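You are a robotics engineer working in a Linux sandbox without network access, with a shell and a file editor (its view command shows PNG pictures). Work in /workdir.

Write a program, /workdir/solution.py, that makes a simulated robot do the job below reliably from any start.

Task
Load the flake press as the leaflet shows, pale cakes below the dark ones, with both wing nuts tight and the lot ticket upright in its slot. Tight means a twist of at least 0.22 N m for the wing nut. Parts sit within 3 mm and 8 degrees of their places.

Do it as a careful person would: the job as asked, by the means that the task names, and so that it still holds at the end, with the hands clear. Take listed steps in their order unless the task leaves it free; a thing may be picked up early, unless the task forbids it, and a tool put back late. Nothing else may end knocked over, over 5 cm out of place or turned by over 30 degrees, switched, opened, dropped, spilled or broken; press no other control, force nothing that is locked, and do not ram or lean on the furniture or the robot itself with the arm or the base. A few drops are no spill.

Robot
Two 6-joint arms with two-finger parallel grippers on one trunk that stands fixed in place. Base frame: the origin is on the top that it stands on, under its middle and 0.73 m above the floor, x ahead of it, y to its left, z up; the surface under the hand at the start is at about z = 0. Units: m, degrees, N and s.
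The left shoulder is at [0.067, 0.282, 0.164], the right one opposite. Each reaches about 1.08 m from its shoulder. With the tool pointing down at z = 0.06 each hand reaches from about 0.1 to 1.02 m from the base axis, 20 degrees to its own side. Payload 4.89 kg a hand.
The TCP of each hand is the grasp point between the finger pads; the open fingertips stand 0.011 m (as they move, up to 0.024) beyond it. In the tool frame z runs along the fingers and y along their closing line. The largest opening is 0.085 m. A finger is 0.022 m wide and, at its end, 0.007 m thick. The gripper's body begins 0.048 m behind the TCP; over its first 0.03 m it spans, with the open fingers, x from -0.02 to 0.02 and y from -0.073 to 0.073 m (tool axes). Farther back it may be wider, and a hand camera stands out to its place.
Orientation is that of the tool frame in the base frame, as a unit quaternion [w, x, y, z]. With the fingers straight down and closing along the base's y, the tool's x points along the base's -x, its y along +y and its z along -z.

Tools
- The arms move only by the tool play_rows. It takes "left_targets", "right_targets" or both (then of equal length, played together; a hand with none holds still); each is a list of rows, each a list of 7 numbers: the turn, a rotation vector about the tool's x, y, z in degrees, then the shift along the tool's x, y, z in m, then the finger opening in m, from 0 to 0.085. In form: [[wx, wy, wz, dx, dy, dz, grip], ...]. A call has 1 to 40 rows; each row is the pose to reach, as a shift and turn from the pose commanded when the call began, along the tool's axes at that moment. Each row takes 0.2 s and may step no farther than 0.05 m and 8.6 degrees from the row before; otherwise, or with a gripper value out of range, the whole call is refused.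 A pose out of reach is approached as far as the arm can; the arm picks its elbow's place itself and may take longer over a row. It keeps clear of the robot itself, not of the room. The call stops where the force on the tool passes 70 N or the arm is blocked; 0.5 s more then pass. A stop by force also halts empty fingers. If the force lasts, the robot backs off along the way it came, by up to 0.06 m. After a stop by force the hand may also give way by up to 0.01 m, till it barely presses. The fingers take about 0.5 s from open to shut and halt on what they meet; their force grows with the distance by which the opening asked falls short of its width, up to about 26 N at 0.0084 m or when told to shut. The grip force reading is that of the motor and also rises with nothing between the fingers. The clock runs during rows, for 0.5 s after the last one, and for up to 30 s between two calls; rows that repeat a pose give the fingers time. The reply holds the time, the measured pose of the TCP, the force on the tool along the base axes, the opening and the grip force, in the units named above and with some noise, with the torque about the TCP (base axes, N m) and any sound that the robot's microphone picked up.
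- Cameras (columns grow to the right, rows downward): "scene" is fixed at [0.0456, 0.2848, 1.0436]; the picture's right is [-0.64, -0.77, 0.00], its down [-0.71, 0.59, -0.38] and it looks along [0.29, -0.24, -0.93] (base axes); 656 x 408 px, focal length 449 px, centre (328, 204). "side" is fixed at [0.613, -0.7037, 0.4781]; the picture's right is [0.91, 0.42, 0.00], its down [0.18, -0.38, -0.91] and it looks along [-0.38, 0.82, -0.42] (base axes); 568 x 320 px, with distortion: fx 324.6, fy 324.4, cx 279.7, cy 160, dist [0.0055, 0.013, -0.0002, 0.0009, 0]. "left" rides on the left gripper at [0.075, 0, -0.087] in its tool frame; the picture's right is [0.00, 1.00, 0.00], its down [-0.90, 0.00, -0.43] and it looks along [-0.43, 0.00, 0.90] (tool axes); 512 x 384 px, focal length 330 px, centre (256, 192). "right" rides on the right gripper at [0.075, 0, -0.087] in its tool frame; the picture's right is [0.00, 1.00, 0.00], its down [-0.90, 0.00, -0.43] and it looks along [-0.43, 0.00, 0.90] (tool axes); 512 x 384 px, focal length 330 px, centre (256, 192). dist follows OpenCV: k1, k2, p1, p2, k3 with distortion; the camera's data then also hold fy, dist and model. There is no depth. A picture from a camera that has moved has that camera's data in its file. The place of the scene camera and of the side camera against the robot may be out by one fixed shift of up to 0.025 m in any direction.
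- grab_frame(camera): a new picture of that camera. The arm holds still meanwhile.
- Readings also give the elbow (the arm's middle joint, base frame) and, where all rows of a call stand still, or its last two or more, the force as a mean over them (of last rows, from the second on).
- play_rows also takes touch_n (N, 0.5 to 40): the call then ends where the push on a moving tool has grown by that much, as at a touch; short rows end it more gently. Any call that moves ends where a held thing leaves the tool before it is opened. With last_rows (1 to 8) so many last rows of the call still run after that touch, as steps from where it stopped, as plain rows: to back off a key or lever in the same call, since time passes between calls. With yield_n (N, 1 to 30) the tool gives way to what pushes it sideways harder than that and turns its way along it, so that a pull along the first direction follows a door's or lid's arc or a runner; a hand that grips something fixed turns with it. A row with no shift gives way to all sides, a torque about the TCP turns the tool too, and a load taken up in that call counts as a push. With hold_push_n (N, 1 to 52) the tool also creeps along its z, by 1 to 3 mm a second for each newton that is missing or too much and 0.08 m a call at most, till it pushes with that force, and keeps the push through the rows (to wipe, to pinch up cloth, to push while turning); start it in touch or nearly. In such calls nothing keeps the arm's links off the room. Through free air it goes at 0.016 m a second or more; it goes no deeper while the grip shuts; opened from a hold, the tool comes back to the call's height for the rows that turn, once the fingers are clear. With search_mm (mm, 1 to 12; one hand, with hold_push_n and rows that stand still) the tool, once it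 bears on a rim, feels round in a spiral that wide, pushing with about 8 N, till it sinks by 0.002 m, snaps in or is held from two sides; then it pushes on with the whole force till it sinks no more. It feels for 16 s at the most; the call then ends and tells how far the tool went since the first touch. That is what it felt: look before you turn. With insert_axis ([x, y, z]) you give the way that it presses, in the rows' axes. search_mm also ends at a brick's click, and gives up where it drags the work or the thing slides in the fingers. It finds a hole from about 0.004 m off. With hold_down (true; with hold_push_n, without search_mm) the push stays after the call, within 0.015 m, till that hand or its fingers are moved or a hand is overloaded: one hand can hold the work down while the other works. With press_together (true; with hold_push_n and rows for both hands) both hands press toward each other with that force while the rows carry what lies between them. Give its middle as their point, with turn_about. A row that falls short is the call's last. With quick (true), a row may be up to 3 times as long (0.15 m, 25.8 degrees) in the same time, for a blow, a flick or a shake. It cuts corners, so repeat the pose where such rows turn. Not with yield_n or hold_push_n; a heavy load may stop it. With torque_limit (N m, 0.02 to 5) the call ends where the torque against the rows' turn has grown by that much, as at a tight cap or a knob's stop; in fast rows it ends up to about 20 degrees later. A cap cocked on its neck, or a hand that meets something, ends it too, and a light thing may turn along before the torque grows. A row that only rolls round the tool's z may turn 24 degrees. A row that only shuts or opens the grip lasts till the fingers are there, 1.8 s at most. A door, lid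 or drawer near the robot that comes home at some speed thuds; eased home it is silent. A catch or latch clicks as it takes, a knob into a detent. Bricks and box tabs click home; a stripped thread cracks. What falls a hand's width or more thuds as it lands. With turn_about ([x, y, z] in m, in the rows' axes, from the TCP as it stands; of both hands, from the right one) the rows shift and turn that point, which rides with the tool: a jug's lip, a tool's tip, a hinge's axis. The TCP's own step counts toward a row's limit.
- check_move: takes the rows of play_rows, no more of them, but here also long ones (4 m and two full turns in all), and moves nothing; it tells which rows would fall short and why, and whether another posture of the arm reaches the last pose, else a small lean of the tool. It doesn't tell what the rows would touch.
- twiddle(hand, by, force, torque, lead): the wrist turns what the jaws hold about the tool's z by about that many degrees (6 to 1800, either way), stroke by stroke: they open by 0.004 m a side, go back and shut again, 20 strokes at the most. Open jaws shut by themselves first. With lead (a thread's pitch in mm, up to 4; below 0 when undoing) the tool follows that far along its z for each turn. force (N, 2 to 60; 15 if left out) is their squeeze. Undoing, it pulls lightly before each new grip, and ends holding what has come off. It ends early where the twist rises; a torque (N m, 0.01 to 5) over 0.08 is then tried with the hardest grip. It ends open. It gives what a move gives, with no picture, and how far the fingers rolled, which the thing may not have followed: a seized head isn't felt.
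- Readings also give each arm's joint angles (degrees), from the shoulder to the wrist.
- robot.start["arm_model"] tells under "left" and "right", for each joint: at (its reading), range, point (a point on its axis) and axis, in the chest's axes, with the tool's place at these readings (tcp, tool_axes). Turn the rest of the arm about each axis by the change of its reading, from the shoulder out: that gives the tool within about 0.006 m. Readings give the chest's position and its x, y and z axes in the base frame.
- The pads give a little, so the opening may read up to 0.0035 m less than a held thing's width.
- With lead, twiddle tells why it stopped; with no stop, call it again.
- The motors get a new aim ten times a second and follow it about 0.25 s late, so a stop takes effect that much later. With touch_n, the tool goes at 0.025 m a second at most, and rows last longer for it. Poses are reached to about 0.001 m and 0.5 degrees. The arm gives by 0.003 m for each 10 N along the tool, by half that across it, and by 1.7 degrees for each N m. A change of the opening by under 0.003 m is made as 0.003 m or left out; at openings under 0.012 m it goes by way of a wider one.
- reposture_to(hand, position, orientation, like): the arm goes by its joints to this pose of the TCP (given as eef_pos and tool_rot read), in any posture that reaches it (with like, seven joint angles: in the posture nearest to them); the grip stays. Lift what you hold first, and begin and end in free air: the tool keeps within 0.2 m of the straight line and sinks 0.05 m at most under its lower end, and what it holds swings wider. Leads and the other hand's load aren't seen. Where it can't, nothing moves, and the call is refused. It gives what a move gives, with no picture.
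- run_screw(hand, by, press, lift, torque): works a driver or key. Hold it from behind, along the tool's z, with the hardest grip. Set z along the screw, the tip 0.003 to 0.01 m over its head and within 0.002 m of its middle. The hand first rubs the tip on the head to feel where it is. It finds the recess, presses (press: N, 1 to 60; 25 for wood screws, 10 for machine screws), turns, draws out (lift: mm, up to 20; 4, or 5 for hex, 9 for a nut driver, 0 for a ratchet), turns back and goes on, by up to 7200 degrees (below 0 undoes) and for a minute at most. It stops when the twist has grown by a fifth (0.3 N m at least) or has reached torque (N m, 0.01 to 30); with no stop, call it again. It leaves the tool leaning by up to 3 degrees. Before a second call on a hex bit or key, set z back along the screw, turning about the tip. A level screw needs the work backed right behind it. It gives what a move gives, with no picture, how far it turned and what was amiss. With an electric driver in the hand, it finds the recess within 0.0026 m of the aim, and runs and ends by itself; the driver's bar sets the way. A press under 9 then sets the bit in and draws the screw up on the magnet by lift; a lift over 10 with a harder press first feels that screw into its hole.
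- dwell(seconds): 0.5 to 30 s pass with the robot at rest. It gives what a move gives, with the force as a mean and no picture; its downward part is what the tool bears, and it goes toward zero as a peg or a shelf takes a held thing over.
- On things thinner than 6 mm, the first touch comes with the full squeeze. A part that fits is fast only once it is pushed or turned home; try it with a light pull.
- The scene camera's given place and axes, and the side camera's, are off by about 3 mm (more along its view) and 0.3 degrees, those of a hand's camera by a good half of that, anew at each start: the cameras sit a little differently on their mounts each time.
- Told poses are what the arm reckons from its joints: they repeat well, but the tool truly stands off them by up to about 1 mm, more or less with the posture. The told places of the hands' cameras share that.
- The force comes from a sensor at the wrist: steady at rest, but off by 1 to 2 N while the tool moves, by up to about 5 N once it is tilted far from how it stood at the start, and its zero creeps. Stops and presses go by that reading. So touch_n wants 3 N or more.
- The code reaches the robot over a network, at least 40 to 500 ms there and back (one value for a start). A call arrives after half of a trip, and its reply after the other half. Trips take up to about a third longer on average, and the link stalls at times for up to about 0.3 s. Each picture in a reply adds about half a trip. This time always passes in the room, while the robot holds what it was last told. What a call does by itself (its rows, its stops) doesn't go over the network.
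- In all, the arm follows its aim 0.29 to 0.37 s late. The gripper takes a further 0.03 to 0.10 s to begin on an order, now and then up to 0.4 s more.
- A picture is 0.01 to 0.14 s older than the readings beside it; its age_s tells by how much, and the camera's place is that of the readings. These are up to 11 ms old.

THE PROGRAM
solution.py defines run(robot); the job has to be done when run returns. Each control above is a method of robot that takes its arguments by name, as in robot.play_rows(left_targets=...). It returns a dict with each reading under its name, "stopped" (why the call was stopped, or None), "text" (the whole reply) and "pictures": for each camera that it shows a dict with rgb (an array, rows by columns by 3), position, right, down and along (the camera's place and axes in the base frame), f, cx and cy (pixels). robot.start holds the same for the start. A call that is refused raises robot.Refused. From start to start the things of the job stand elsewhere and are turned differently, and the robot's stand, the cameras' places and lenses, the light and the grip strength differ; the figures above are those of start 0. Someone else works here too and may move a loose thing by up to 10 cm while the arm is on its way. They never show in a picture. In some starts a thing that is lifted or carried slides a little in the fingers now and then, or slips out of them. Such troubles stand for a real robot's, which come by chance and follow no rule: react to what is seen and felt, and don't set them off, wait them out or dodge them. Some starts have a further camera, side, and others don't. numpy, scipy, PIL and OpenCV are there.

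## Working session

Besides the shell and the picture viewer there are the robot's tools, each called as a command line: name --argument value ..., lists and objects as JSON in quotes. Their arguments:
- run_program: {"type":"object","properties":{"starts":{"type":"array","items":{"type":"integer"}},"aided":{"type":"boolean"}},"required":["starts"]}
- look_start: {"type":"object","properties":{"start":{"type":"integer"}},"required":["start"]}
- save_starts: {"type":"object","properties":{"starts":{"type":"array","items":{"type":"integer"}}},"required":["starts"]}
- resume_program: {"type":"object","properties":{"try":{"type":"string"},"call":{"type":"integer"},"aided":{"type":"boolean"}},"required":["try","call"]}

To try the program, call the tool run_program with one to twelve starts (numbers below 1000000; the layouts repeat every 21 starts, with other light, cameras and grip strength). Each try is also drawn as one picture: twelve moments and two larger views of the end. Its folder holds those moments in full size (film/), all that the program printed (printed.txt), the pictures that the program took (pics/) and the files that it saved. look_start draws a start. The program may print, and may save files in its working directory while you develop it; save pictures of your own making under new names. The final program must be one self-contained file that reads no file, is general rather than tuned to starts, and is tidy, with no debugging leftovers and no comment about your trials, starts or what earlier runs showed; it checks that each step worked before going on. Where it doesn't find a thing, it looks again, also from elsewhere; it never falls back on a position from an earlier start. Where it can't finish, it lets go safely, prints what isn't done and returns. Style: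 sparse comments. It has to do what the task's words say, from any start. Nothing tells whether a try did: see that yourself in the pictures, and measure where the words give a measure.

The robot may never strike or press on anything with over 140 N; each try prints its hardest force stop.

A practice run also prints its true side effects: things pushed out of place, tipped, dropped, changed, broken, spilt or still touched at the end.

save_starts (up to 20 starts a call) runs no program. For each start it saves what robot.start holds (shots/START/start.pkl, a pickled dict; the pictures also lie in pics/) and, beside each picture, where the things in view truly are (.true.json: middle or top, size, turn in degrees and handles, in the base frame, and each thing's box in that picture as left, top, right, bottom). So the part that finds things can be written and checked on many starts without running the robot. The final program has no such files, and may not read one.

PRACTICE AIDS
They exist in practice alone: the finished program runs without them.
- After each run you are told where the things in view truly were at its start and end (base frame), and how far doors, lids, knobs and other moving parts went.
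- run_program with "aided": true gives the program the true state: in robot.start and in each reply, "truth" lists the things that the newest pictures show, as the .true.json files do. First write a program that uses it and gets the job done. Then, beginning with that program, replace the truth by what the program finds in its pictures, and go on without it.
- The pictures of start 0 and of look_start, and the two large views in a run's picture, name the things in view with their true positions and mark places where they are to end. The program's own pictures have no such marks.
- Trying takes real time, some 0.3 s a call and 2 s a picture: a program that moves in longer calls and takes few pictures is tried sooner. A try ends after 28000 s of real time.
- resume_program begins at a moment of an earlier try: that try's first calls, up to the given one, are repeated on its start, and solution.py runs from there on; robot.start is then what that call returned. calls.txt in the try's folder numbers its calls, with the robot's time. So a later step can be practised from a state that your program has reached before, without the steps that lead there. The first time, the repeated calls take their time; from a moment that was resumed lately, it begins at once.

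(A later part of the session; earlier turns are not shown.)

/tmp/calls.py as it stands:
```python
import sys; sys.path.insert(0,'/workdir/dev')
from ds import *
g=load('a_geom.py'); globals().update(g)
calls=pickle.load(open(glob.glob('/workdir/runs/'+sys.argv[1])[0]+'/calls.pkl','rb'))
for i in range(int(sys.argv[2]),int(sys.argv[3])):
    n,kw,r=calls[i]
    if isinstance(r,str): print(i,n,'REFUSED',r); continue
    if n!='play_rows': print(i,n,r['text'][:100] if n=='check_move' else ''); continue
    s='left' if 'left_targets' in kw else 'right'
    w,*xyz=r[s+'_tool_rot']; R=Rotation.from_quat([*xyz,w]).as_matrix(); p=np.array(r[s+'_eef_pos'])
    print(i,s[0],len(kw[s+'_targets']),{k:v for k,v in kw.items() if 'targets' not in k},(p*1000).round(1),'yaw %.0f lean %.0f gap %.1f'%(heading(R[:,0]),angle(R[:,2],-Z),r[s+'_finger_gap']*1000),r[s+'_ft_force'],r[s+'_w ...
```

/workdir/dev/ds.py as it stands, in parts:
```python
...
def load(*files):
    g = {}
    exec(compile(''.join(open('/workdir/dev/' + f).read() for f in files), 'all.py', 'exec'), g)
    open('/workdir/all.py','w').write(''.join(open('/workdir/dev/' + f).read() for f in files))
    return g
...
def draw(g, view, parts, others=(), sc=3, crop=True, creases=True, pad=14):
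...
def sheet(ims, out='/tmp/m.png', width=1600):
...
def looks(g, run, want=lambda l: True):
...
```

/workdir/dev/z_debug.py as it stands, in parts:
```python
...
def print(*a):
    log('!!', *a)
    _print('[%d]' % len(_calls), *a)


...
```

run_program --starts '[126,119,121,122,123,124]' --aided true

```text
start 126: the program ran to its end; ended at 1366 s after 748 calls; force stops 0; side effects: none; picture: runs/025_start126/film.png
truly, at the start (base frame, m): press bed middle [0.279, 0.089, 0.065], turned -25.0 degrees; pale leaf cake middle [0.233, 0.4, 0.019], turned -95.0 degrees; dark leaf cake middle [0.315, 0.4, 0.019], turned -95.0 degrees; parting plate middle [0.312, -0.085, 0.023], turned -90.0 degrees; follower block middle [0.412, 0.4, 0.025], turned 1.0 degrees; die spring middle [0.236, 0.253, 0.024], turned 8.0 degrees; pale leaf cake middle [0.196, 0.327, 0.018], turned 27.0 degrees; dark leaf cake middle [0.315, 0.315, 0.019], turned -85.0 degrees; parting plate middle [0.312, -0.17, 0.023], turned -90.0 degrees; follower block middle [0.419, 0.24, 0.025], turned 105.0 degrees; die spring middle [0.32, 0.222, 0.024], turned -129.0 degrees; yoke bar middle [0.422, -0.193, 0.017], turned 109.0 degrees; lot ticket middle [0.315, -0.235, 0.036], turned -180.0 degrees; wing nut middle [0.233, -0.09, 0.022], turned 90.0 degrees; wing nut middle [0.177, -0.186, 0.007], turned 88.0 degrees; flake press leaflet middle [0.587, 0.046, 0.133], turned -91.0 degrees
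truly, at the end (base frame, m): press bed middle [0.279, 0.087, 0.065], turned -24.0 degrees; pale leaf cake middle [0.246, 0.102, 0.026], turned -114.0 degrees; dark leaf cake middle [0.312, 0.073, 0.047], turned -114.0 degrees; parting plate middle [0.246, 0.103, 0.036], turned -114.0 degrees; follower block middle [0.312, 0.073, 0.069], turned -24.0 degrees; die spring middle [0.36, 0.052, 0.108], turned -17.0 degrees; pale leaf cake middle [0.312, 0.073, 0.026], turned -114.0 degrees; dark leaf cake middle [0.245, 0.102, 0.047], turned -114.0 degrees; parting plate middle [0.312, 0.073, 0.036], turned 156.0 degrees; follower block middle [0.246, 0.103, 0.069], turned 66.0 degrees; die spring middle [0.198, 0.125, 0.108], turned -162.0 degrees; yoke bar middle [0.279, 0.087, 0.089], turned 156.0 degrees; lot ticket middle [0.263, 0.053, 0.043], turned 156.0 degrees; wing nut middle [0.36, 0.051, 0.131], turned -171.0 degrees; wing nut middle [0.197, 0.124, 0.131], turned -58.0 degrees; filter flannel middle [0.428, -0.402, 0.018], its own corners [[0.413, -0.408, 0.001], [0.348, -0.49, 0.01], [0.378, -0.489, 0.041], [0.558, -0.346, 0.001]], 27% lying open
[748] The press is loaded.

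start 119: the program ran to its end; ended at 1422 s after 752 calls; force stops 0; side effects: none; picture: runs/025_start119/film.png
truly, at the start (base frame, m): press bed middle [0.315, -0.015, 0.065], turned -90.0 degrees; pale leaf cake middle [0.238, 0.324, 0.019], turned -29.0 degrees; dark leaf cake middle [0.315, 0.3, 0.019], turned -95.0 degrees; parting plate middle [0.312, -0.185, 0.023], turned -90.0 degrees; follower block middle [0.397, 0.3, 0.025], turned -90.0 degrees; die spring middle [0.224, 0.088, 0.009], turned -180.0 degrees; pale leaf cake middle [0.233, 0.215, 0.019], turned -85.0 degrees; dark leaf cake middle [0.315, 0.215, 0.019], turned -85.0 degrees; parting plate middle [0.312, -0.27, 0.023], turned -90.0 degrees; follower block middle [0.439, 0.213, 0.023], turned -33.0 degrees; die spring middle [0.365, 0.137, 0.024], turned 90.0 degrees; yoke bar middle [0.42, -0.18, 0.017], turned -87.0 degrees; lot ticket middle [0.315, -0.335, 0.036], turned 180.0 degrees; wing nut middle [0.235, -0.219, 0.022], turned 135.0 degrees; wing nut middle [0.217, -0.318, 0.022], turned -172.0 degrees; flake press leaflet middle [0.612, -0.025, 0.133], turned -91.0 degrees
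truly, at the end (base frame, m): press bed middle [0.317, -0.015, 0.065], turned -90.0 degrees; pale leaf cake middle [0.316, 0.02, 0.026], turned -90.0 degrees; dark leaf cake middle [0.318, -0.051, 0.047], turned 180.0 degrees; parting plate middle [0.318, -0.052, 0.036], turned 0.0 degrees; follower block middle [0.318, -0.05, 0.069], turned 180.0 degrees; die spring middle [0.318, -0.104, 0.108], turned -6.0 degrees; pale leaf cake middle [0.318, -0.051, 0.026], turned 0.0 degrees; dark leaf cake middle [0.318, 0.021, 0.047], turned 180.0 degrees; parting plate middle [0.318, 0.021, 0.036], turned -90.0 degrees; follower block middle [0.318, 0.021, 0.069], turned -90.0 degrees; die spring middle [0.318, 0.074, 0.108], turned 68.0 degrees; yoke bar middle [0.318, -0.015, 0.089], turned -90.0 degrees; lot ticket middle [0.279, 0.012, 0.042], turned 90.0 degrees; wing nut middle [0.317, 0.074, 0.131], turned -87.0 degrees; wing nut middle [0.317, -0.104, 0.131], turned 165.0 degrees; filter flannel middle [0.425, -0.503, 0.02], its own corners [[0.413, -0.508, 0.001], [0.348, -0.59, 0.01], [0.378, -0.591, 0.041], [0.547, -0.441, 0.001]], 26% lying open
[752] The press is loaded.

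start 121: the program ran to its end; ended at 1489 s after 886 calls; force stops 0; side effects: none; picture: runs/025_start121/film.png
truly, at the start (base frame, m): press bed middle [0.351, 0.095, 0.065], turned 30.0 degrees; pale leaf cake middle [0.204, 0.388, 0.019], turned 49.0 degrees; dark leaf cake middle [0.284, 0.415, 0.019], turned 90.0 degrees; parting plate middle [0.308, -0.083, 0.023], turned -83.0 degrees; follower block middle [0.397, 0.4, 0.025], turned -90.0 degrees; die spring middle [0.4, 0.227, 0.024], turned 89.0 degrees; pale leaf cake middle [0.194, 0.244, 0.017], turned 23.0 degrees; dark leaf cake middle [0.315, 0.315, 0.019], turned -85.0 degrees; parting plate middle [0.318, -0.168, 0.023], turned -83.0 degrees; follower block middle [0.397, 0.315, 0.025], turned -90.0 degrees; die spring middle [0.316, 0.246, 0.024], turned 44.0 degrees; yoke bar middle [0.403, -0.137, 0.017], turned -83.0 degrees; lot ticket middle [0.329, -0.232, 0.036], turned -173.0 degrees; wing nut middle [0.215, -0.127, 0.022], turned -38.0 degrees; wing nut middle [0.243, -0.241, 0.022], turned -142.0 degrees; flake press leaflet middle [0.617, 0.046, 0.133], turned -90.0 degrees
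truly, at the end (base frame, m): press bed middle [0.351, 0.094, 0.065], turned 30.0 degrees; pale leaf cake middle [0.383, 0.112, 0.026], turned -61.0 degrees; dark leaf cake middle [0.382, 0.111, 0.047], turned 119.0 degrees; parting plate middle [0.383, 0.112, 0.036], turned -60.0 degrees; follower block middle [0.383, 0.112, 0.069], turned -61.0 degrees; die spring middle [0.273, 0.051, 0.108], turned 50.0 degrees; pale leaf cake middle [0.319, 0.076, 0.026], turned 119.0 degrees; dark leaf cake middle [0.32, 0.076, 0.047], turned -60.0 degrees; parting plate middle [0.32, 0.077, 0.036], turned -150.0 degrees; follower block middle [0.32, 0.076, 0.069], turned -60.0 degrees; die spring middle [0.429, 0.137, 0.108], turned 42.0 degrees; yoke bar middle [0.352, 0.094, 0.089], turned -150.0 degrees; lot ticket middle [0.37, 0.062, 0.043], turned -151.0 degrees; wing nut middle [0.274, 0.05, 0.131], turned 89.0 degrees; wing nut middle [0.429, 0.138, 0.131], turned 16.0 degrees; filter flannel middle [0.425, -0.403, 0.02], its own corners [[0.413, -0.408, 0.001], [0.348, -0.49, 0.01], [0.378, -0.491, 0.041], [0.548, -0.341, 0.001]], 26% lying open
[155] Setback: the parting plate has slipped out of the fingers.
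[207] Setback: the parting plate has slipped out of the fingers.
[280] Setback: no parting plate is in sight.
[304] Setback: no parting plate is in sight.
[886] The press is loaded.

start 122: the program ran to its end; ended at 1242 s after 700 calls; force stops 0; side effects: none; picture: runs/025_start122/film.png
truly, at the start (base frame, m): press bed middle [0.294, -0.014, 0.065], turned 168.0 degrees; pale leaf cake middle [0.208, 0.338, 0.019], turned 96.0 degrees; dark leaf cake middle [0.315, 0.302, 0.019], turned -100.0 degrees; parting plate middle [0.308, -0.193, 0.023], turned -86.0 degrees; follower block middle [0.388, 0.198, 0.025], turned 168.0 degrees; die spring middle [0.288, 0.162, 0.024], turned 128.0 degrees; pale leaf cake middle [0.232, 0.262, 0.019], turned -105.0 degrees; dark leaf cake middle [0.308, 0.217, 0.019], turned -90.0 degrees; parting plate middle [0.314, -0.278, 0.023], turned -86.0 degrees; follower block middle [0.427, 0.1, 0.021], turned 77.0 degrees; die spring middle [0.201, 0.145, 0.024], turned 51.0 degrees; yoke bar middle [0.4, -0.252, 0.017], turned -86.0 degrees; lot ticket middle [0.322, -0.343, 0.036], turned -176.0 degrees; wing nut middle [0.239, -0.24, 0.022], turned -104.0 degrees; wing nut middle [0.253, -0.342, 0.022], turned 146.0 degrees; flake press leaflet middle [0.581, -0.06, 0.133], turned -88.0 degrees
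truly, at the end (base frame, m): press bed middle [0.295, -0.014, 0.065], turned 168.0 degrees; pale leaf cake middle [0.26, -0.005, 0.026], turned 168.0 degrees; dark leaf cake middle [0.331, -0.021, 0.047], turned -103.0 degrees; parting plate middle [0.26, -0.006, 0.036], turned -102.0 degrees; follower block middle [0.26, -0.006, 0.069], turned 167.0 degrees; die spring middle [0.383, -0.034, 0.108], turned 116.0 degrees; pale leaf cake middle [0.331, -0.021, 0.026], turned 77.0 degrees; dark leaf cake middle [0.26, -0.006, 0.047], turned -102.0 degrees; parting plate middle [0.331, -0.021, 0.036], turned -12.0 degrees; follower block middle [0.331, -0.021, 0.069], turned 78.0 degrees; die spring middle [0.208, 0.006, 0.108], turned 33.0 degrees; yoke bar middle [0.295, -0.014, 0.089], turned 167.0 degrees; lot ticket middle [0.303, 0.023, 0.043], turned 167.0 degrees; wing nut middle [0.208, 0.005, 0.131], turned 19.0 degrees; wing nut middle [0.382, -0.033, 0.131], turned -88.0 degrees; filter flannel middle [0.425, -0.503, 0.02], its own corners [[0.413, -0.508, 0.001], [0.348, -0.59, 0.01], [0.378, -0.591, 0.041], [0.547, -0.441, 0.001]], 26% lying open
[700] The press is loaded.

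start 123: the program ran to its end; ended at 748 s after 430 calls; force stops 0; side effects: none; picture: runs/025_start123/film.png
truly, at the start (base frame, m): press bed middle [0.319, 0.088, 0.065], turned 3.0 degrees; pale leaf cake middle [0.223, 0.422, 0.019], turned -90.0 degrees; dark leaf cake middle [0.301, 0.452, 0.019], turned -8.0 degrees; parting plate middle [0.314, -0.037, 0.023], turned -94.0 degrees; follower block middle [0.397, 0.45, 0.025], turned -90.0 degrees; die spring middle [0.272, 0.265, 0.024], turned 178.0 degrees; pale leaf cake middle [0.195, 0.313, 0.018], turned 137.0 degrees; dark leaf cake middle [0.315, 0.365, 0.019], turned -85.0 degrees; parting plate middle [0.308, -0.121, 0.023], turned -94.0 degrees; follower block middle [0.428, 0.314, 0.025], turned -41.0 degrees; die spring middle [0.365, 0.287, 0.024], turned 90.0 degrees; yoke bar middle [0.404, -0.117, 0.017], turned -72.0 degrees; lot ticket middle [0.306, -0.186, 0.036], turned 176.0 degrees; wing nut middle [0.231, -0.131, 0.022], turned 124.0 degrees; wing nut middle [0.213, -0.184, 0.022], turned -47.0 degrees; flake press leaflet middle [0.612, 0.111, 0.133], turned -90.0 degrees
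truly, at the end (base frame, m): press bed middle [0.32, 0.087, 0.065], turned 2.0 degrees; pale leaf cake middle [0.355, 0.088, 0.026], turned 92.0 degrees; dark leaf cake middle [0.355, 0.088, 0.047], turned -88.0 degrees; parting plate middle [0.283, 0.085, 0.036], turned -88.0 degrees; follower block middle [0.355, 0.088, 0.069], turned -88.0 degrees; die spring middle [0.409, 0.09, 0.108], turned 154.0 degrees; pale leaf cake middle [0.283, 0.086, 0.026], turned -178.0 degrees; dark leaf cake middle [0.284, 0.085, 0.047], turned -88.0 degrees; parting plate middle [0.355, 0.088, 0.036], turned -178.0 degrees; follower block middle [0.284, 0.085, 0.069], turned -88.0 degrees; die spring middle [0.231, 0.084, 0.108], turned 51.0 degrees; yoke bar middle [0.319, 0.087, 0.089], turned -178.0 degrees; lot ticket middle [0.306, -0.186, 0.036], turned 176.0 degrees; wing nut middle [0.231, -0.131, 0.022], turned 124.0 degrees; wing nut middle [0.409, 0.09, 0.138], turned -105.0 degrees; filter flannel middle [0.425, -0.353, 0.02], its own corners [[0.413, -0.358, 0.001], [0.348, -0.44, 0.01], [0.378, -0.441, 0.041], [0.548, -0.291, 0.001]], 26% lying open
[426] Setback: the wing nut did not take the thread.
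[430] Traceback (most recent call last):
  File "solution.py", line 1568, in run
    _run(_Recorder(robot))
    ~~~~^^^^^^^^^^^^^^^^^^
  File "solution.py", line 1507, in run
    job.work()
    ~~~~~~~~^^
  File "solution.py", line 1488, in work
    surveyed = self.attempt(self.survey, setbacks > 1)
  File "solution.py", line 1473, in attempt
    action(*arguments)
    ~~~~~~^^^^^^^^^^^^
  File "solution.py", line 1106, in survey
    views += [hand.look() for x, y in LOOKOUTS[:4 if wide else 2]
              ~~~~~~~~~^^
  File "solution.py", line 1600, in _new_look
    log('  TRUE hold', t['name'], self.T[:3, :3].T @ (t['centre'] - p) * 1000, 'tilt', t['tilt'])
                                                                                       ~^^^^^^^^
KeyError: 'tilt'

start 124: the program ran to its end; ended at 1555 s after 845 calls; force stops 0; side effects: none; picture: runs/025_start124/film.png
truly, at the start (base frame, m): press bed middle [0.315, -0.015, 0.065], turned -90.0 degrees; pale leaf cake middle [0.209, 0.293, 0.019], turned 145.0 degrees; dark leaf cake middle [0.315, 0.3, 0.019], turned -95.0 degrees; parting plate middle [0.317, -0.192, 0.023], turned -91.0 degrees; follower block middle [0.409, 0.319, 0.025], turned -179.0 degrees; die spring middle [0.454, 0.133, 0.009], turned -89.0 degrees; pale leaf cake middle [0.233, 0.215, 0.019], turned -85.0 degrees; dark leaf cake middle [0.315, 0.215, 0.019], turned -85.0 degrees; parting plate middle [0.316, -0.277, 0.023], turned -91.0 degrees; follower block middle [0.385, 0.192, 0.025], turned -165.0 degrees; die spring middle [0.218, 0.148, 0.024], turned 145.0 degrees; yoke bar middle [0.404, -0.258, 0.017], turned -91.0 degrees; lot ticket middle [0.318, -0.342, 0.036], turned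 179.0 degrees; wing nut middle [0.213, -0.202, 0.022], turned 11.0 degrees; wing nut middle [0.225, -0.275, 0.022], turned -137.0 degrees; flake press leaflet middle [0.579, 0.102, 0.133], turned -89.0 degrees
truly, at the end (base frame, m): press bed middle [0.313, -0.015, 0.065], turned -90.0 degrees; pale leaf cake middle [0.312, -0.051, 0.026], turned 0.0 degrees; dark leaf cake middle [0.312, -0.052, 0.047], turned 180.0 degrees; parting plate middle [0.314, -0.052, 0.036], turned 0.0 degrees; follower block middle [0.312, -0.051, 0.069], turned 90.0 degrees; die spring middle [0.313, 0.074, 0.108], turned -98.0 degrees; pale leaf cake middle [0.313, 0.021, 0.026], turned 180.0 degrees; dark leaf cake middle [0.313, 0.021, 0.047], turned 180.0 degrees; parting plate middle [0.314, 0.02, 0.036], turned -90.0 degrees; follower block middle [0.313, 0.021, 0.069], turned 180.0 degrees; die spring middle [0.312, -0.104, 0.108], turned 125.0 degrees; yoke bar middle [0.313, -0.015, 0.089], turned -90.0 degrees; lot ticket middle [0.276, -0.015, 0.043], turned -90.0 degrees; wing nut middle [0.314, 0.074, 0.131], turned 90.0 degrees; wing nut middle [0.313, -0.104, 0.131], turned 5.0 degrees; filter flannel middle [0.425, -0.503, 0.02], its own corners [[0.413, -0.508, 0.001], [0.348, -0.59, 0.01], [0.378, -0.591, 0.041], [0.547, -0.441, 0.001]], 26% lying open
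[272] Setback: the follower block has slipped out of the fingers.
[845] The press is loaded.
```

```bash
cd /workdir; tail -22 runs/025_start119/log.txt | cut -c1-200; echo; tail -34 runs/025_start123/log.txt | head -14 | cut -c1-200; python3 /tmp/calls.py 025_start123 418 429 | cut -c1-250
```

```text
[699]   press check 0.4971
[706]   tighten 1 16 (0.07 0.12 0.2 0.47) 0.018
[708] == lot ticket None
[718] press right 3 <[318.9, -14.7, 0.0] yaw -89.9 tilt 0.0> 0.6997 [-0.2, 2.4, 1.0, 0.1, -0.1, -0.0]
[727]   inspect 3 <[316.6, -334.8, 36.0] yaw 0.1 tilt 0.0> 0.7211
[727]   top [0.0, -0.0, 1.0]
[727]   grasp 8.177 <[316.6, -334.8, 75.4] yaw -179.9 tilt 180.0> 0.004
[730]   pre-grasp [-0.1, -0.1, 0.0] 0.4492 0.5844
[732]   gripped 0.0039 32.9 [0.2, -0.2, 0.2]
[733] == lot ticket lot ticket
[736]   TRUE hold lot ticket [1.8, 0.4, 0.4] tilt 0
[736]   press check 0.6507
[736]   hold [0.2, -4.2, -0.1] [-1.2, -1.1, 8.0] (1.439 1.602) 12.26
[736] == lot ticket lot ticket
[739]   TRUE hold lot ticket [2.6, 1.9, -7.4] tilt 4
[739]   press check 0.6569
[739]   hold [-0.0, -0.2, 0.0] [-0.1, 0.0, -0.0] (1.656 1.707) 0.3235
[742]   lowered 3.151 12.02 [1.3, 0.8, 0.8] [0.5, 0.4]
[744]   again 3.051 [1.1, 0.1, 1.3]
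[746]   again 3.151 [1.1, 0.0, 1.7]
[750]   seated? lot ticket 0 [-0.6, -0.7, -0.0] 1.482 0.4795
[752] !! The press is loaded.

[390] == wing nut None
[401] press right 3 <[318.9, 87.3, 0.0] yaw 2.7 tilt 0.0> 0.7853 [-1.1, -0.6, -1.3, -0.1, 0.2, 0.1]
[410]   inspect 3 <[212.9, -185.1, 21.5] yaw 133.4 tilt 0.0> 0.7839
[410]   grasp 1.967 <[212.9, -185.1, 36.9] yaw 133.4 tilt 180.0> 0.018
[413]   pre-grasp [0.0, -0.0, 0.0] 0.16 0.7915
[415]   gripped 0.0179 29.8 [-0.5, 0.3, 0.0]
[416] == wing nut wing nut
[420]   TRUE hold wing nut [0.5, -0.1, -0.0] tilt 0
[420]   press check 0.4435
[420]   hold [0.1, -1.3, 0.0] [0.1, 0.8, -0.1] (1.53 1.55) 2.365
[423]   lowered 0.3398 3.142 [-0.7, 0.4, -0.1] [-0.6, 0.4]
[426]   thread 303.9 0.1528 0.1528 True
[426] !! Setback: the wing nut did not take the thread.
[427]   STOP stopped in row 4 (right hand): the held thing left the tool; the commanded pose is now the measured one
418 r 20 {} [408.1  91.9 174.4] yaw 18 lean 0 gap 17.9 [-1.0, 0.7, -1.1] [-0.12, -0.14, 0.02] 
419 grab_frame 
420 r 3 {} [408.1  91.9 174.4] yaw 18 lean 0 gap 17.9 [-0.7, 0.7, -0.9] [-0.13, -0.1, 0.02] 
421 r 6 {'touch_n': 5} [408.1  92.2 156.8] yaw 18 lean 0 gap 17.9 [-1.0, -0.6, 0.5] [0.06, -0.15, 0.04] 
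422 r 8 {'touch_n': 3} [407.9  92.1 154.1] yaw 18 lean 0 gap 17.9 [-0.7, 0.4, -0.1] [-0.05, -0.04, 0.03] stopped in row 5 (right hand): the force on the tool changed by as much as was asked; the 
423 r 19 {'hold_push_n': 5, 'torque_limit': 0.3} [408.1  92.  153.4] yaw -134 lean 0 gap 17.9 [-3.7, 6.4, 4.1] [-0.02, -0.12, 0.06] 
424 r 19 {'hold_push_n': 5, 'torque_limit': 0.3} [408.   91.7 152.8] yaw 74 lean 0 gap 17.9 [-0.4, 1.3, 5.7] [0.04, -0.1, 0.08] 
425 r 6 {'touch_n': 4} [408.   91.8 152.8] yaw 74 lean 0 gap 17.9 [-0.3, -0.1, -3.4] [0.12, -0.11, 0.04] 
426 r 4 {} [408.1  91.4 189.1] yaw 74 lean 0 gap 0.0 [-0.4, 0.1, 0.1] [0.0, -0.06, 0.0] stopped in row 4 (right hand): the held thing left the tool; the commanded pose is now the
427 check_move every row is in reach
428 r 23 {} [ 430.5 -340.2  368.7] yaw -180 lean 26 gap 0.0 [-0.4, 0.7, -0.8] [-0.11, 0.01, 0.06] 
```

View /workdir/runs/025_start119/film.png

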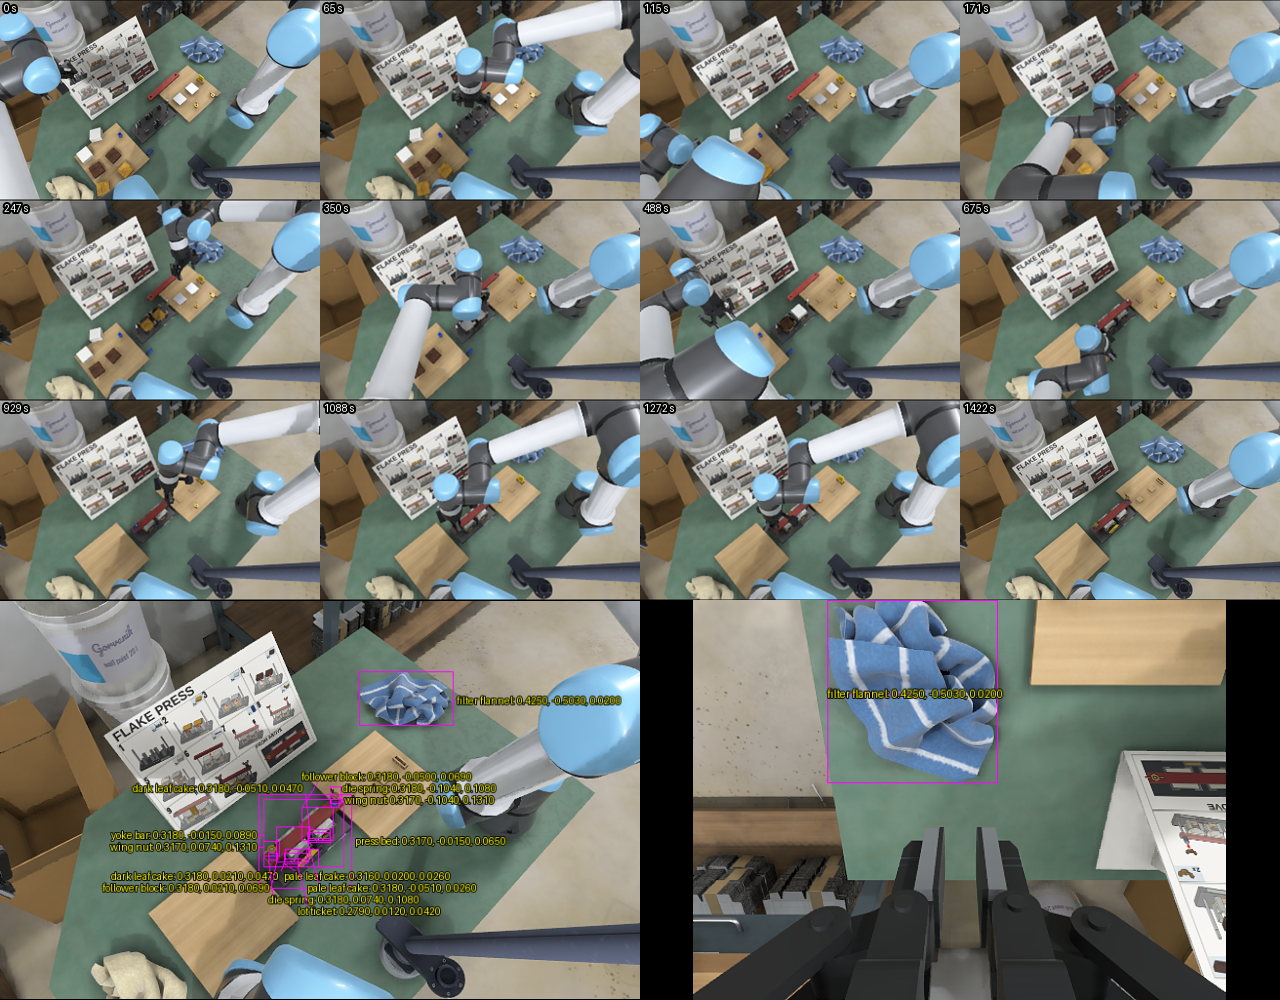

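```bash
cd /workdir; python3 /tmp/calls.py 025_start119 738 752 | cut -c1-200; python3 - <<'E'
import pickle
c=pickle.load(open('/workdir/runs/025_start119/calls.pkl','rb'))
for i in range(735,752):
    for th in c[i][2].get('truth') or []:
        if 'ticket' in th['name']: print(i, th['centre'], th['yaw'], th['tilt'], th['foot_top_z'])
E
cd dev; python3 - <<'E'
import ds, numpy as np
g=ds.load(*ds.ALL)
ims=[]
for l,v in ds.looks(g,'025_start119',lambda l:l['call']>=735):
    ps=[g['Part'](l['load'][0],l['T']@l['load'][1],True)] if l['load'] else [g['Part']('lot ticket',l['press']@g['seat']('lot ticket',0))]
    ims.append(ds.draw(g,v,ps,sc=1,crop=False))
ds.sheet(ims)
E
```

```text
738 grab_frame 
739 r 3 {} [280.9 -12.5 222. ] yaw -90 lean 4 gap 3.9 [1.0, 0.3, 0.2] [-0.04, 0.14, -0.05] 
740 r 34 {'touch_n': 5} [281.1 -11.7  94.1] yaw -90 lean 4 gap 3.9 [0.8, 0.2, 0.8] [-0.03, 0.21, -0.02] 
741 r 5 {'touch_n': 3} [280.8 -11.7  93.7] yaw -90 lean 4 gap 3.9 [1.3, 0.8, 0.8] [-0.08, 0.25, -0.03] stopped in row 4 (right hand): the force on the tool changed by as much as was asked; the 
742 r 2 {'touch_n': 12} [280.6 -11.5  93.7] yaw -90 lean 4 gap 3.9 [0.4, 0.3, 0.7] [0.02, 0.24, -0.02] 
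743 r 5 {'touch_n': 3} [280.5 -11.5  93.6] yaw -90 lean 4 gap 3.9 [1.1, 0.1, 1.3] [-0.04, 0.2, -0.02] stopped in row 4 (right hand): the force on the tool changed by as much as was asked; the 
744 r 2 {'touch_n': 12} [280.7 -11.6  93.7] yaw -90 lean 4 gap 3.9 [1.3, -0.2, 1.4] [-0.03, 0.12, -0.01] 
745 r 5 {'touch_n': 3} [280.7 -11.5  93.7] yaw -90 lean 4 gap 3.9 [1.1, 0.0, 1.7] [-0.01, 0.15, -0.01] stopped in row 3 (right hand): the force on the tool changed by as much as was asked; the 
746 r 3 {} [279.8 -12.2  93.6] yaw -90 lean 4 gap 3.9 [1.5, 0.4, 0.8] [-0.05, 0.18, -0.02] 
747 r 2 {} [279.9 -12.2  93.6] yaw -90 lean 4 gap 12.0 [1.7, 0.5, 0.2] [-0.07, 0.25, -0.04] 
748 r 8 {} [279.7 -12.4 184.5] yaw -90 lean 4 gap 12.0 [0.8, 0.1, -0.5] [-0.05, 0.12, -0.04] 
749 grab_frame 
750 check_move every row is in reach
751 r 14 {} [ 451.5 -450.1  359.1] yaw -180 lean 0 gap 12.0 [1.0, 1.0, 0.4] [-0.17, 0.16, -0.02] 
735 [0.281, -0.017, 0.175] -90.0 0 [0.15, 0.2]
736 [0.281, -0.017, 0.175] -90.0 0 [0.15, 0.2]
737 [0.28, -0.017, 0.182] -90.0 4 [0.156, 0.208]
738 [0.28, -0.017, 0.182] -90.0 4 [0.156, 0.208]
739 [0.28, -0.017, 0.182] -90.0 4 [0.156, 0.208]
740 [0.28, -0.016, 0.055] -90.0 4 [0.028, 0.081]
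741 [0.28, -0.016, 0.054] -90.0 4 [0.028, 0.08]
742 [0.28, -0.016, 0.054] -90.0 4 [0.028, 0.08]
743 [0.28, -0.016, 0.054] -90.0 4 [0.028, 0.08]
744 [0.28, -0.016, 0.054] -90.0 4 [0.028, 0.08]
745 [0.28, -0.016, 0.054] -90.0 4 [0.028, 0.08]
746 [0.279, -0.017, 0.054] -90.0 4 [0.028, 0.08]
747 [0.279, 0.012, 0.042] 90.0 115 [0.018, 0.067]
748 [0.279, 0.012, 0.042] 90.0 115 [0.018, 0.067]
749 [0.279, 0.012, 0.042] 90.0 115 [0.018, 0.067]
750 [0.279, 0.012, 0.042] 90.0 115 [0.018, 0.067]
751 [0.279, 0.012, 0.042] 90.0 115 [0.018, 0.067]
```

View /tmp/m.png

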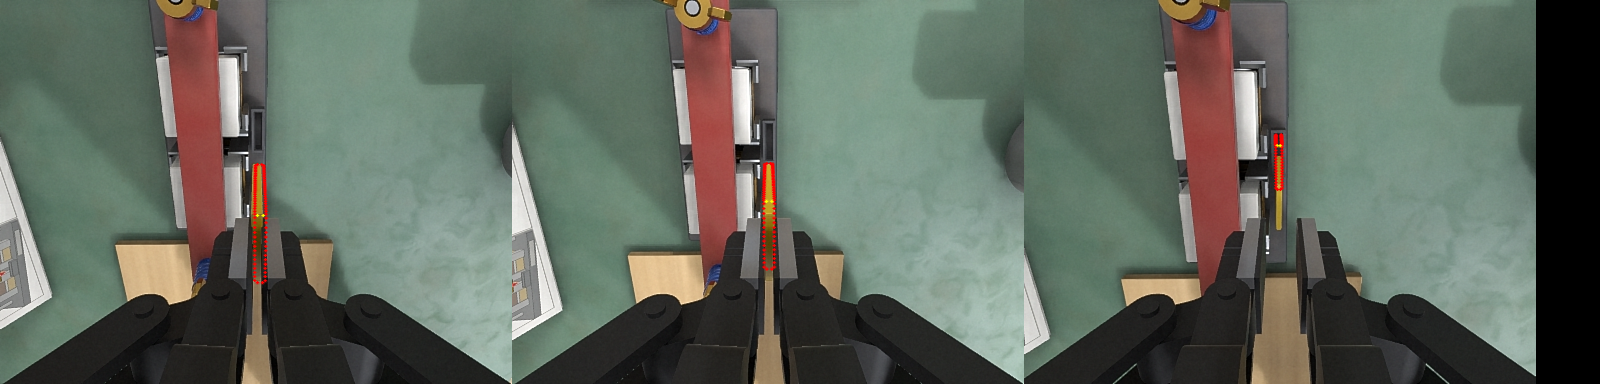

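```bash
cd /workdir; /tmp/lg 025_start121 140 345 230 | grep -v -E "press check|press (left|right)|pre-grasp" | head -60; python3 - <<'E'
import pickle,glob
for f in sorted(glob.glob('/workdir/runs/02[0145]*/calls.pkl')):
    c=pickle.load(open(f,'rb'))
    last=None
    for x in c[-8:]:
        for th in (x[2].get('truth') or []) if isinstance(x[2],dict) else []:
            if 'ticket' in th['name']: last=th
    print(f[14:26], last and (last['centre'][2], last['tilt']), end='; ')
E
```

```text
[147]   inspect 3 <[318.0, -167.8, 22.5] yaw 6.7 tilt 0.0> 0.9625
[147]   grasp 1.08 <[318.0, -167.8, 38.6] yaw -83.3 tilt 180.0> 0.05
[152]   gripped 0.0499 22.9 [0.2, -0.1, 0.3]
[153] == parting plate parting plate
[155]   STOP stopped in row 11 (right hand): the held thing left the tool; the commanded pose is now the measured one
[155] !! Setback: the parting plate has slipped out of the fingers.
[181]   seated? parting plate -1 [-0.4, 0.0, -4.7] 1.979 -0.06078
[181]   seated? parting plate 1 [0.1, 0.1, -4.4] 1.944 -0.06765
[181] survey ((parting plate <[309.4, -83.1, 22.5] yaw 6.5 tilt 0.0> 0.9458) (parting plate <[453.0, -11.4, 2.5] yaw 43.9 tilt 0.0> 0.9388) (dark cake <[286.7, 414.5, 19.0] yaw 0.7 tilt 0.0> 0.6541) (dark cake <[317.4, 314.6, 19.0
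[181] == parting plate None
[201]   inspect 3 <[451.1, -11.9, 2.5] yaw 43.6 tilt 0.0> 0.9604
[201]   grasp 12.45 <[451.1, -11.9, 22.2] yaw -136.4 tilt 180.0> 0.05
[206]   gripped 0.0499 23.1 [0.4, 0.5, 1.0]
[207] == parting plate parting plate
[207] !! Setback: the parting plate has slipped out of the fingers.
[245]   seated? parting plate -1 [-0.3, -0.1, -5.1] 1.382 -0.04213
[245]   seated? parting plate 1 [0.1, 0.0, -4.8] 1.221 -0.05204
[245] survey ((parting plate <[309.4, -83.2, 22.5] yaw 6.7 tilt 0.0> 0.9614) (dark cake <[317.1, 314.7, 19.0] yaw 95.2 tilt 0.0> 0.6558) (dark cake <[286.5, 414.6, 19.0] yaw 90.2 tilt 0.0> 0.6442) (follower block <[399.1, 399.4, 2
[245] == parting plate None
[265]   inspect 3 <[307.9, -83.6, 22.5] yaw 6.7 tilt 0.0> 0.9625
[265]   grasp 0.634 <[307.9, -83.6, 38.6] yaw -173.3 tilt 180.0> 0.05
[270]   gripped 0.0499 22.5 [-0.1, 0.2, 0.1]
[271] == parting plate parting plate
[274]   TRUE hold parting plate [0.2, -0.0, -0.0] tilt 1
[274]   hold [0.1, -0.4, -0.1] [-0.0, -0.1, 0.2] (1.315 1.315) 0.5893
[277]   lowered 0.988 29 [0.4, 0.3, 0.8] [0.1, -0.1]
[280]   seated? parting plate 1 [0.2, -0.1, -0.2] 0.6739 0.8059
[280] == parting plate None
[280] !! Setback: no parting plate is in sight.
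[304]   seated? parting plate -1 [-0.3, 0.1, -4.6] 1.887 -0.06152
[304] survey ((dark cake <[286.6, 414.2, 19.0] yaw 0.4 tilt 0.0> 0.6253) (dark cake <[317.2, 314.4, 19.0] yaw 95.1 tilt 0.0> 0.6061) (follower block <[398.6, 314.3, 25.0] yaw 90.0 tilt 0.0> 0.8643) (follower block <[398.7, 399.4, 
[304] == parting plate None
[304] !! Setback: no parting plate is in sight.
[340]   seated? parting plate -1 [-0.5, -0.4, -5.2] 3.208 -0.08743
[340] survey ((parting plate <[452.2, -11.6, 2.5] yaw 42.0 tilt 0.0> 0.9415) (dark cake <[317.2, 314.7, 19.0] yaw 95.2 tilt 0.0> 0.6505) (dark cake <[286.6, 414.5, 19.0] yaw 90.3 tilt 0.0> 0.6445) (follower block <[399.2, 399.6, 2
[340] == parting plate None
020_start105 (0.036, 0); 020_start106 (0.043, 0); 020_start108 (0.043, 0); 020_start109 (0.036, 0); 020_start110 (0.043, 0); 020_start111 (0.036, 0); 021_start109 (0.036, 0); 021_start111 (0.043, 0); 021_start112 (0.015, 90); 021_start114 (0.043, 0); 024_start105 (0.036, 0); 024_start109 (0.043, 0); 024_start113 (0.043, 0); 024_start118 (0.043, 0); 025_start119 (0.042, 115); 025_start121 (0.043, 0); 025_start122 (0.043, 0); 025_start123 (0.036, 0); 025_start124 (0.043, 0); 025_start126 (0.043, 0); 
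```

```bash
cd /workdir; /tmp/lg 025_start121 341 385 200 | head -20; python3 /tmp/calls.py 025_start121 202 208 | cut -c1-200;  python3 - <<'E'
import pickle
c=pickle.load(open('/workdir/runs/025_start121/calls.pkl','rb'))
for i in [152,153,154,203,204,205,206]:
    for th in c[i][2].get('truth') or []:
        if 'plate' in th['name'] and th['centre'][1]>-0.07 or 'plate' in th['name'] and i<155 and th['centre'][2]>0.03: print(i, th['centre'], th['yaw'], th['tilt'], th['foot_top_z'])
E
python3 /tmp/calls.py 025_start121 152 155 | cut -c1-200;  python3 /tmp/calls.py 025_start124 269 273 | cut -c1-200; python3 /tmp/calls.py 025_start121 360 370 | cut -c1-200
cd dev; python3 - <<'E'
import ds, numpy as np
g=ds.load(*ds.ALL)
ims=[]
for l,v in ds.looks(g,'025_start121',lambda l:281<=l['call']<=304 and l['tag']=='survey'):
    ims.append(ds.draw(g,v,[],sc=1,crop=False))
ds.sheet(ims,width=1024)
E
```

```text
[349]   inspect 3 <[450.1, -12.6, 2.5] yaw 42.3 tilt 0.0> 0.9619
[349]   grasp 12.5 <[450.1, -12.6, 22.2] yaw -137.7 tilt 180.0> 0.05
[352]   pre-grasp [-0.1, -0.0, -0.0] 0.1441 0.9011
[354]   gripped 0.0499 22.6 [0.2, -0.6, 0.0]
[355] == parting plate parting plate
[358]   TRUE hold parting plate [0.3, -0.3, 0.1] tilt 180
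[358]   press check 0.4473
[358]   hold [0.0, -0.1, -0.0] [0.3, -0.2, 0.0] (1.581 1.602) 0.9982
[361]   lowered 0.0971 29.01 [1.1, 0.3, 0.8] [0.1, 0.1]
[364]   seated? parting plate -1 [0.3, -0.1, -0.3] 0.6543 0.7933
[364] == dark cake None
[375] press left 3 <[351.8, 93.7, 0.0] yaw 29.7 tilt 0.0> 0.7656 [0.5, -0.4, 1.0, -0.0, 0.1, 0.0]
[384]   inspect 3 <[285.2, 415.0, 19.0] yaw 90.1 tilt 0.0> 0.6645
[384]   grasp 14.77 <[286.6, 415.0, 35.0] yaw -179.9 tilt 175.0> 0.05
202 r 8 {} [451.2 -11.6  67.5] yaw -137 lean 0 gap 65.6 [0.3, 0.0, 0.6] [0.0, 0.02, 0.02] 
203 grab_frame 
204 r 13 {'touch_n': 5} [451.4 -11.5  22.7] yaw -137 lean 0 gap 65.6 [0.1, 0.4, -0.1] [-0.05, 0.0, 0.02] 
205 r 2 {} [451.5 -11.4  23.2] yaw -137 lean 0 gap 49.9 [0.1, 0.1, 2.7] [0.02, 0.12, 0.03] 
206 r 3 {} [451.1 -11.5  52.3] yaw -137 lean 0 gap 43.1 [0.5, -0.6, -0.6] [0.1, 0.07, -0.01] 
207 r 2 {} [451.1 -11.4  52.2] yaw -137 lean 0 gap 50.8 [0.3, -0.4, -0.6] [0.08, 0.03, 0.0] 
152 [0.318, -0.168, 0.053] -83.0 0 [0.05, 0.056]
153 [0.318, -0.168, 0.053] -83.0 0 [0.05, 0.055]
154 [0.451, -0.012, 0.003] -136.0 180 [0.0, 0.005]
203 [0.451, -0.012, 0.003] -136.0 180 [0.0, 0.005]
204 [0.451, -0.012, 0.003] -136.0 180 [0.0, 0.005]
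205 [0.451, -0.011, 0.003] -136.0 180 [0.0, 0.005]
206 [0.45, -0.012, 0.002] -138.0 180 [0.0, 0.005]
152 r 3 {} [ 317.9 -167.8   69.1] yaw -83 lean 0 gap 49.9 [0.2, -0.2, -0.5] [0.04, 0.02, -0.02] 
153 check_move every row is in reach
154 r 15 {} [375.4  84.3 158.1] yaw -143 lean 0 gap 0.0 [-0.7, 0.1, 0.0] [0.01, -0.12, 0.0] stopped in row 11 (right hand): the held thing left the tool; the commanded pose is now th
269 l 3 {} [383.9 192.3  69.3] yaw -165 lean 0 gap 50.0 [-0.2, 0.1, -0.2] [-0.03, -0.06, -0.03] 
270 check_move every row is in reach
271 l 29 {} [379.6 182.4 189.8] yaw -171 lean 0 gap 0.0 [0.3, 0.3, 0.6] [-0.04, 0.02, -0.03] stopped in row 9 (left hand): the held thing left the tool; the commanded pose is now the 
272 l 3 {} [379.8 181.9 199.9] yaw -171 lean 0 gap 0.0 [-0.1, -0.5, 0.0] [0.06, -0.02, -0.02] 
360 r 7 {'touch_n': 3} [319.3  76.5  56.3] yaw -150 lean 0 gap 49.9 [1.1, 0.3, 0.8] [-0.07, 0.13, 0.03] stopped in row 6 (right hand): the force on the tool changed by as much as was asked; the 
361 r 2 {} [319.5  75.9  56.2] yaw -150 lean 0 gap 58.1 [0.7, 0.6, 0.5] [-0.06, 0.08, 0.01] 
362 r 11 {} [319.8  75.9 185.3] yaw -150 lean 0 gap 58.1 [0.4, 0.9, -0.3] [-0.12, 0.04, -0.01] 
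363 grab_frame 
364 check_move every row is in reach
365 r 15 {} [ 449.1 -449.9  361.1] yaw 180 lean 0 gap 58.1 [0.6, 0.7, 0.3] [-0.11, 0.08, 0.01] 
366 check_move every row is in reach
367 l 19 {} [351.4  94.2 189.4] yaw 50 lean 0 gap 58.1 [-0.3, 0.0, -0.5] [0.01, -0.04, -0.02] 
368 grab_frame 
369 check_move every row is in reach
```

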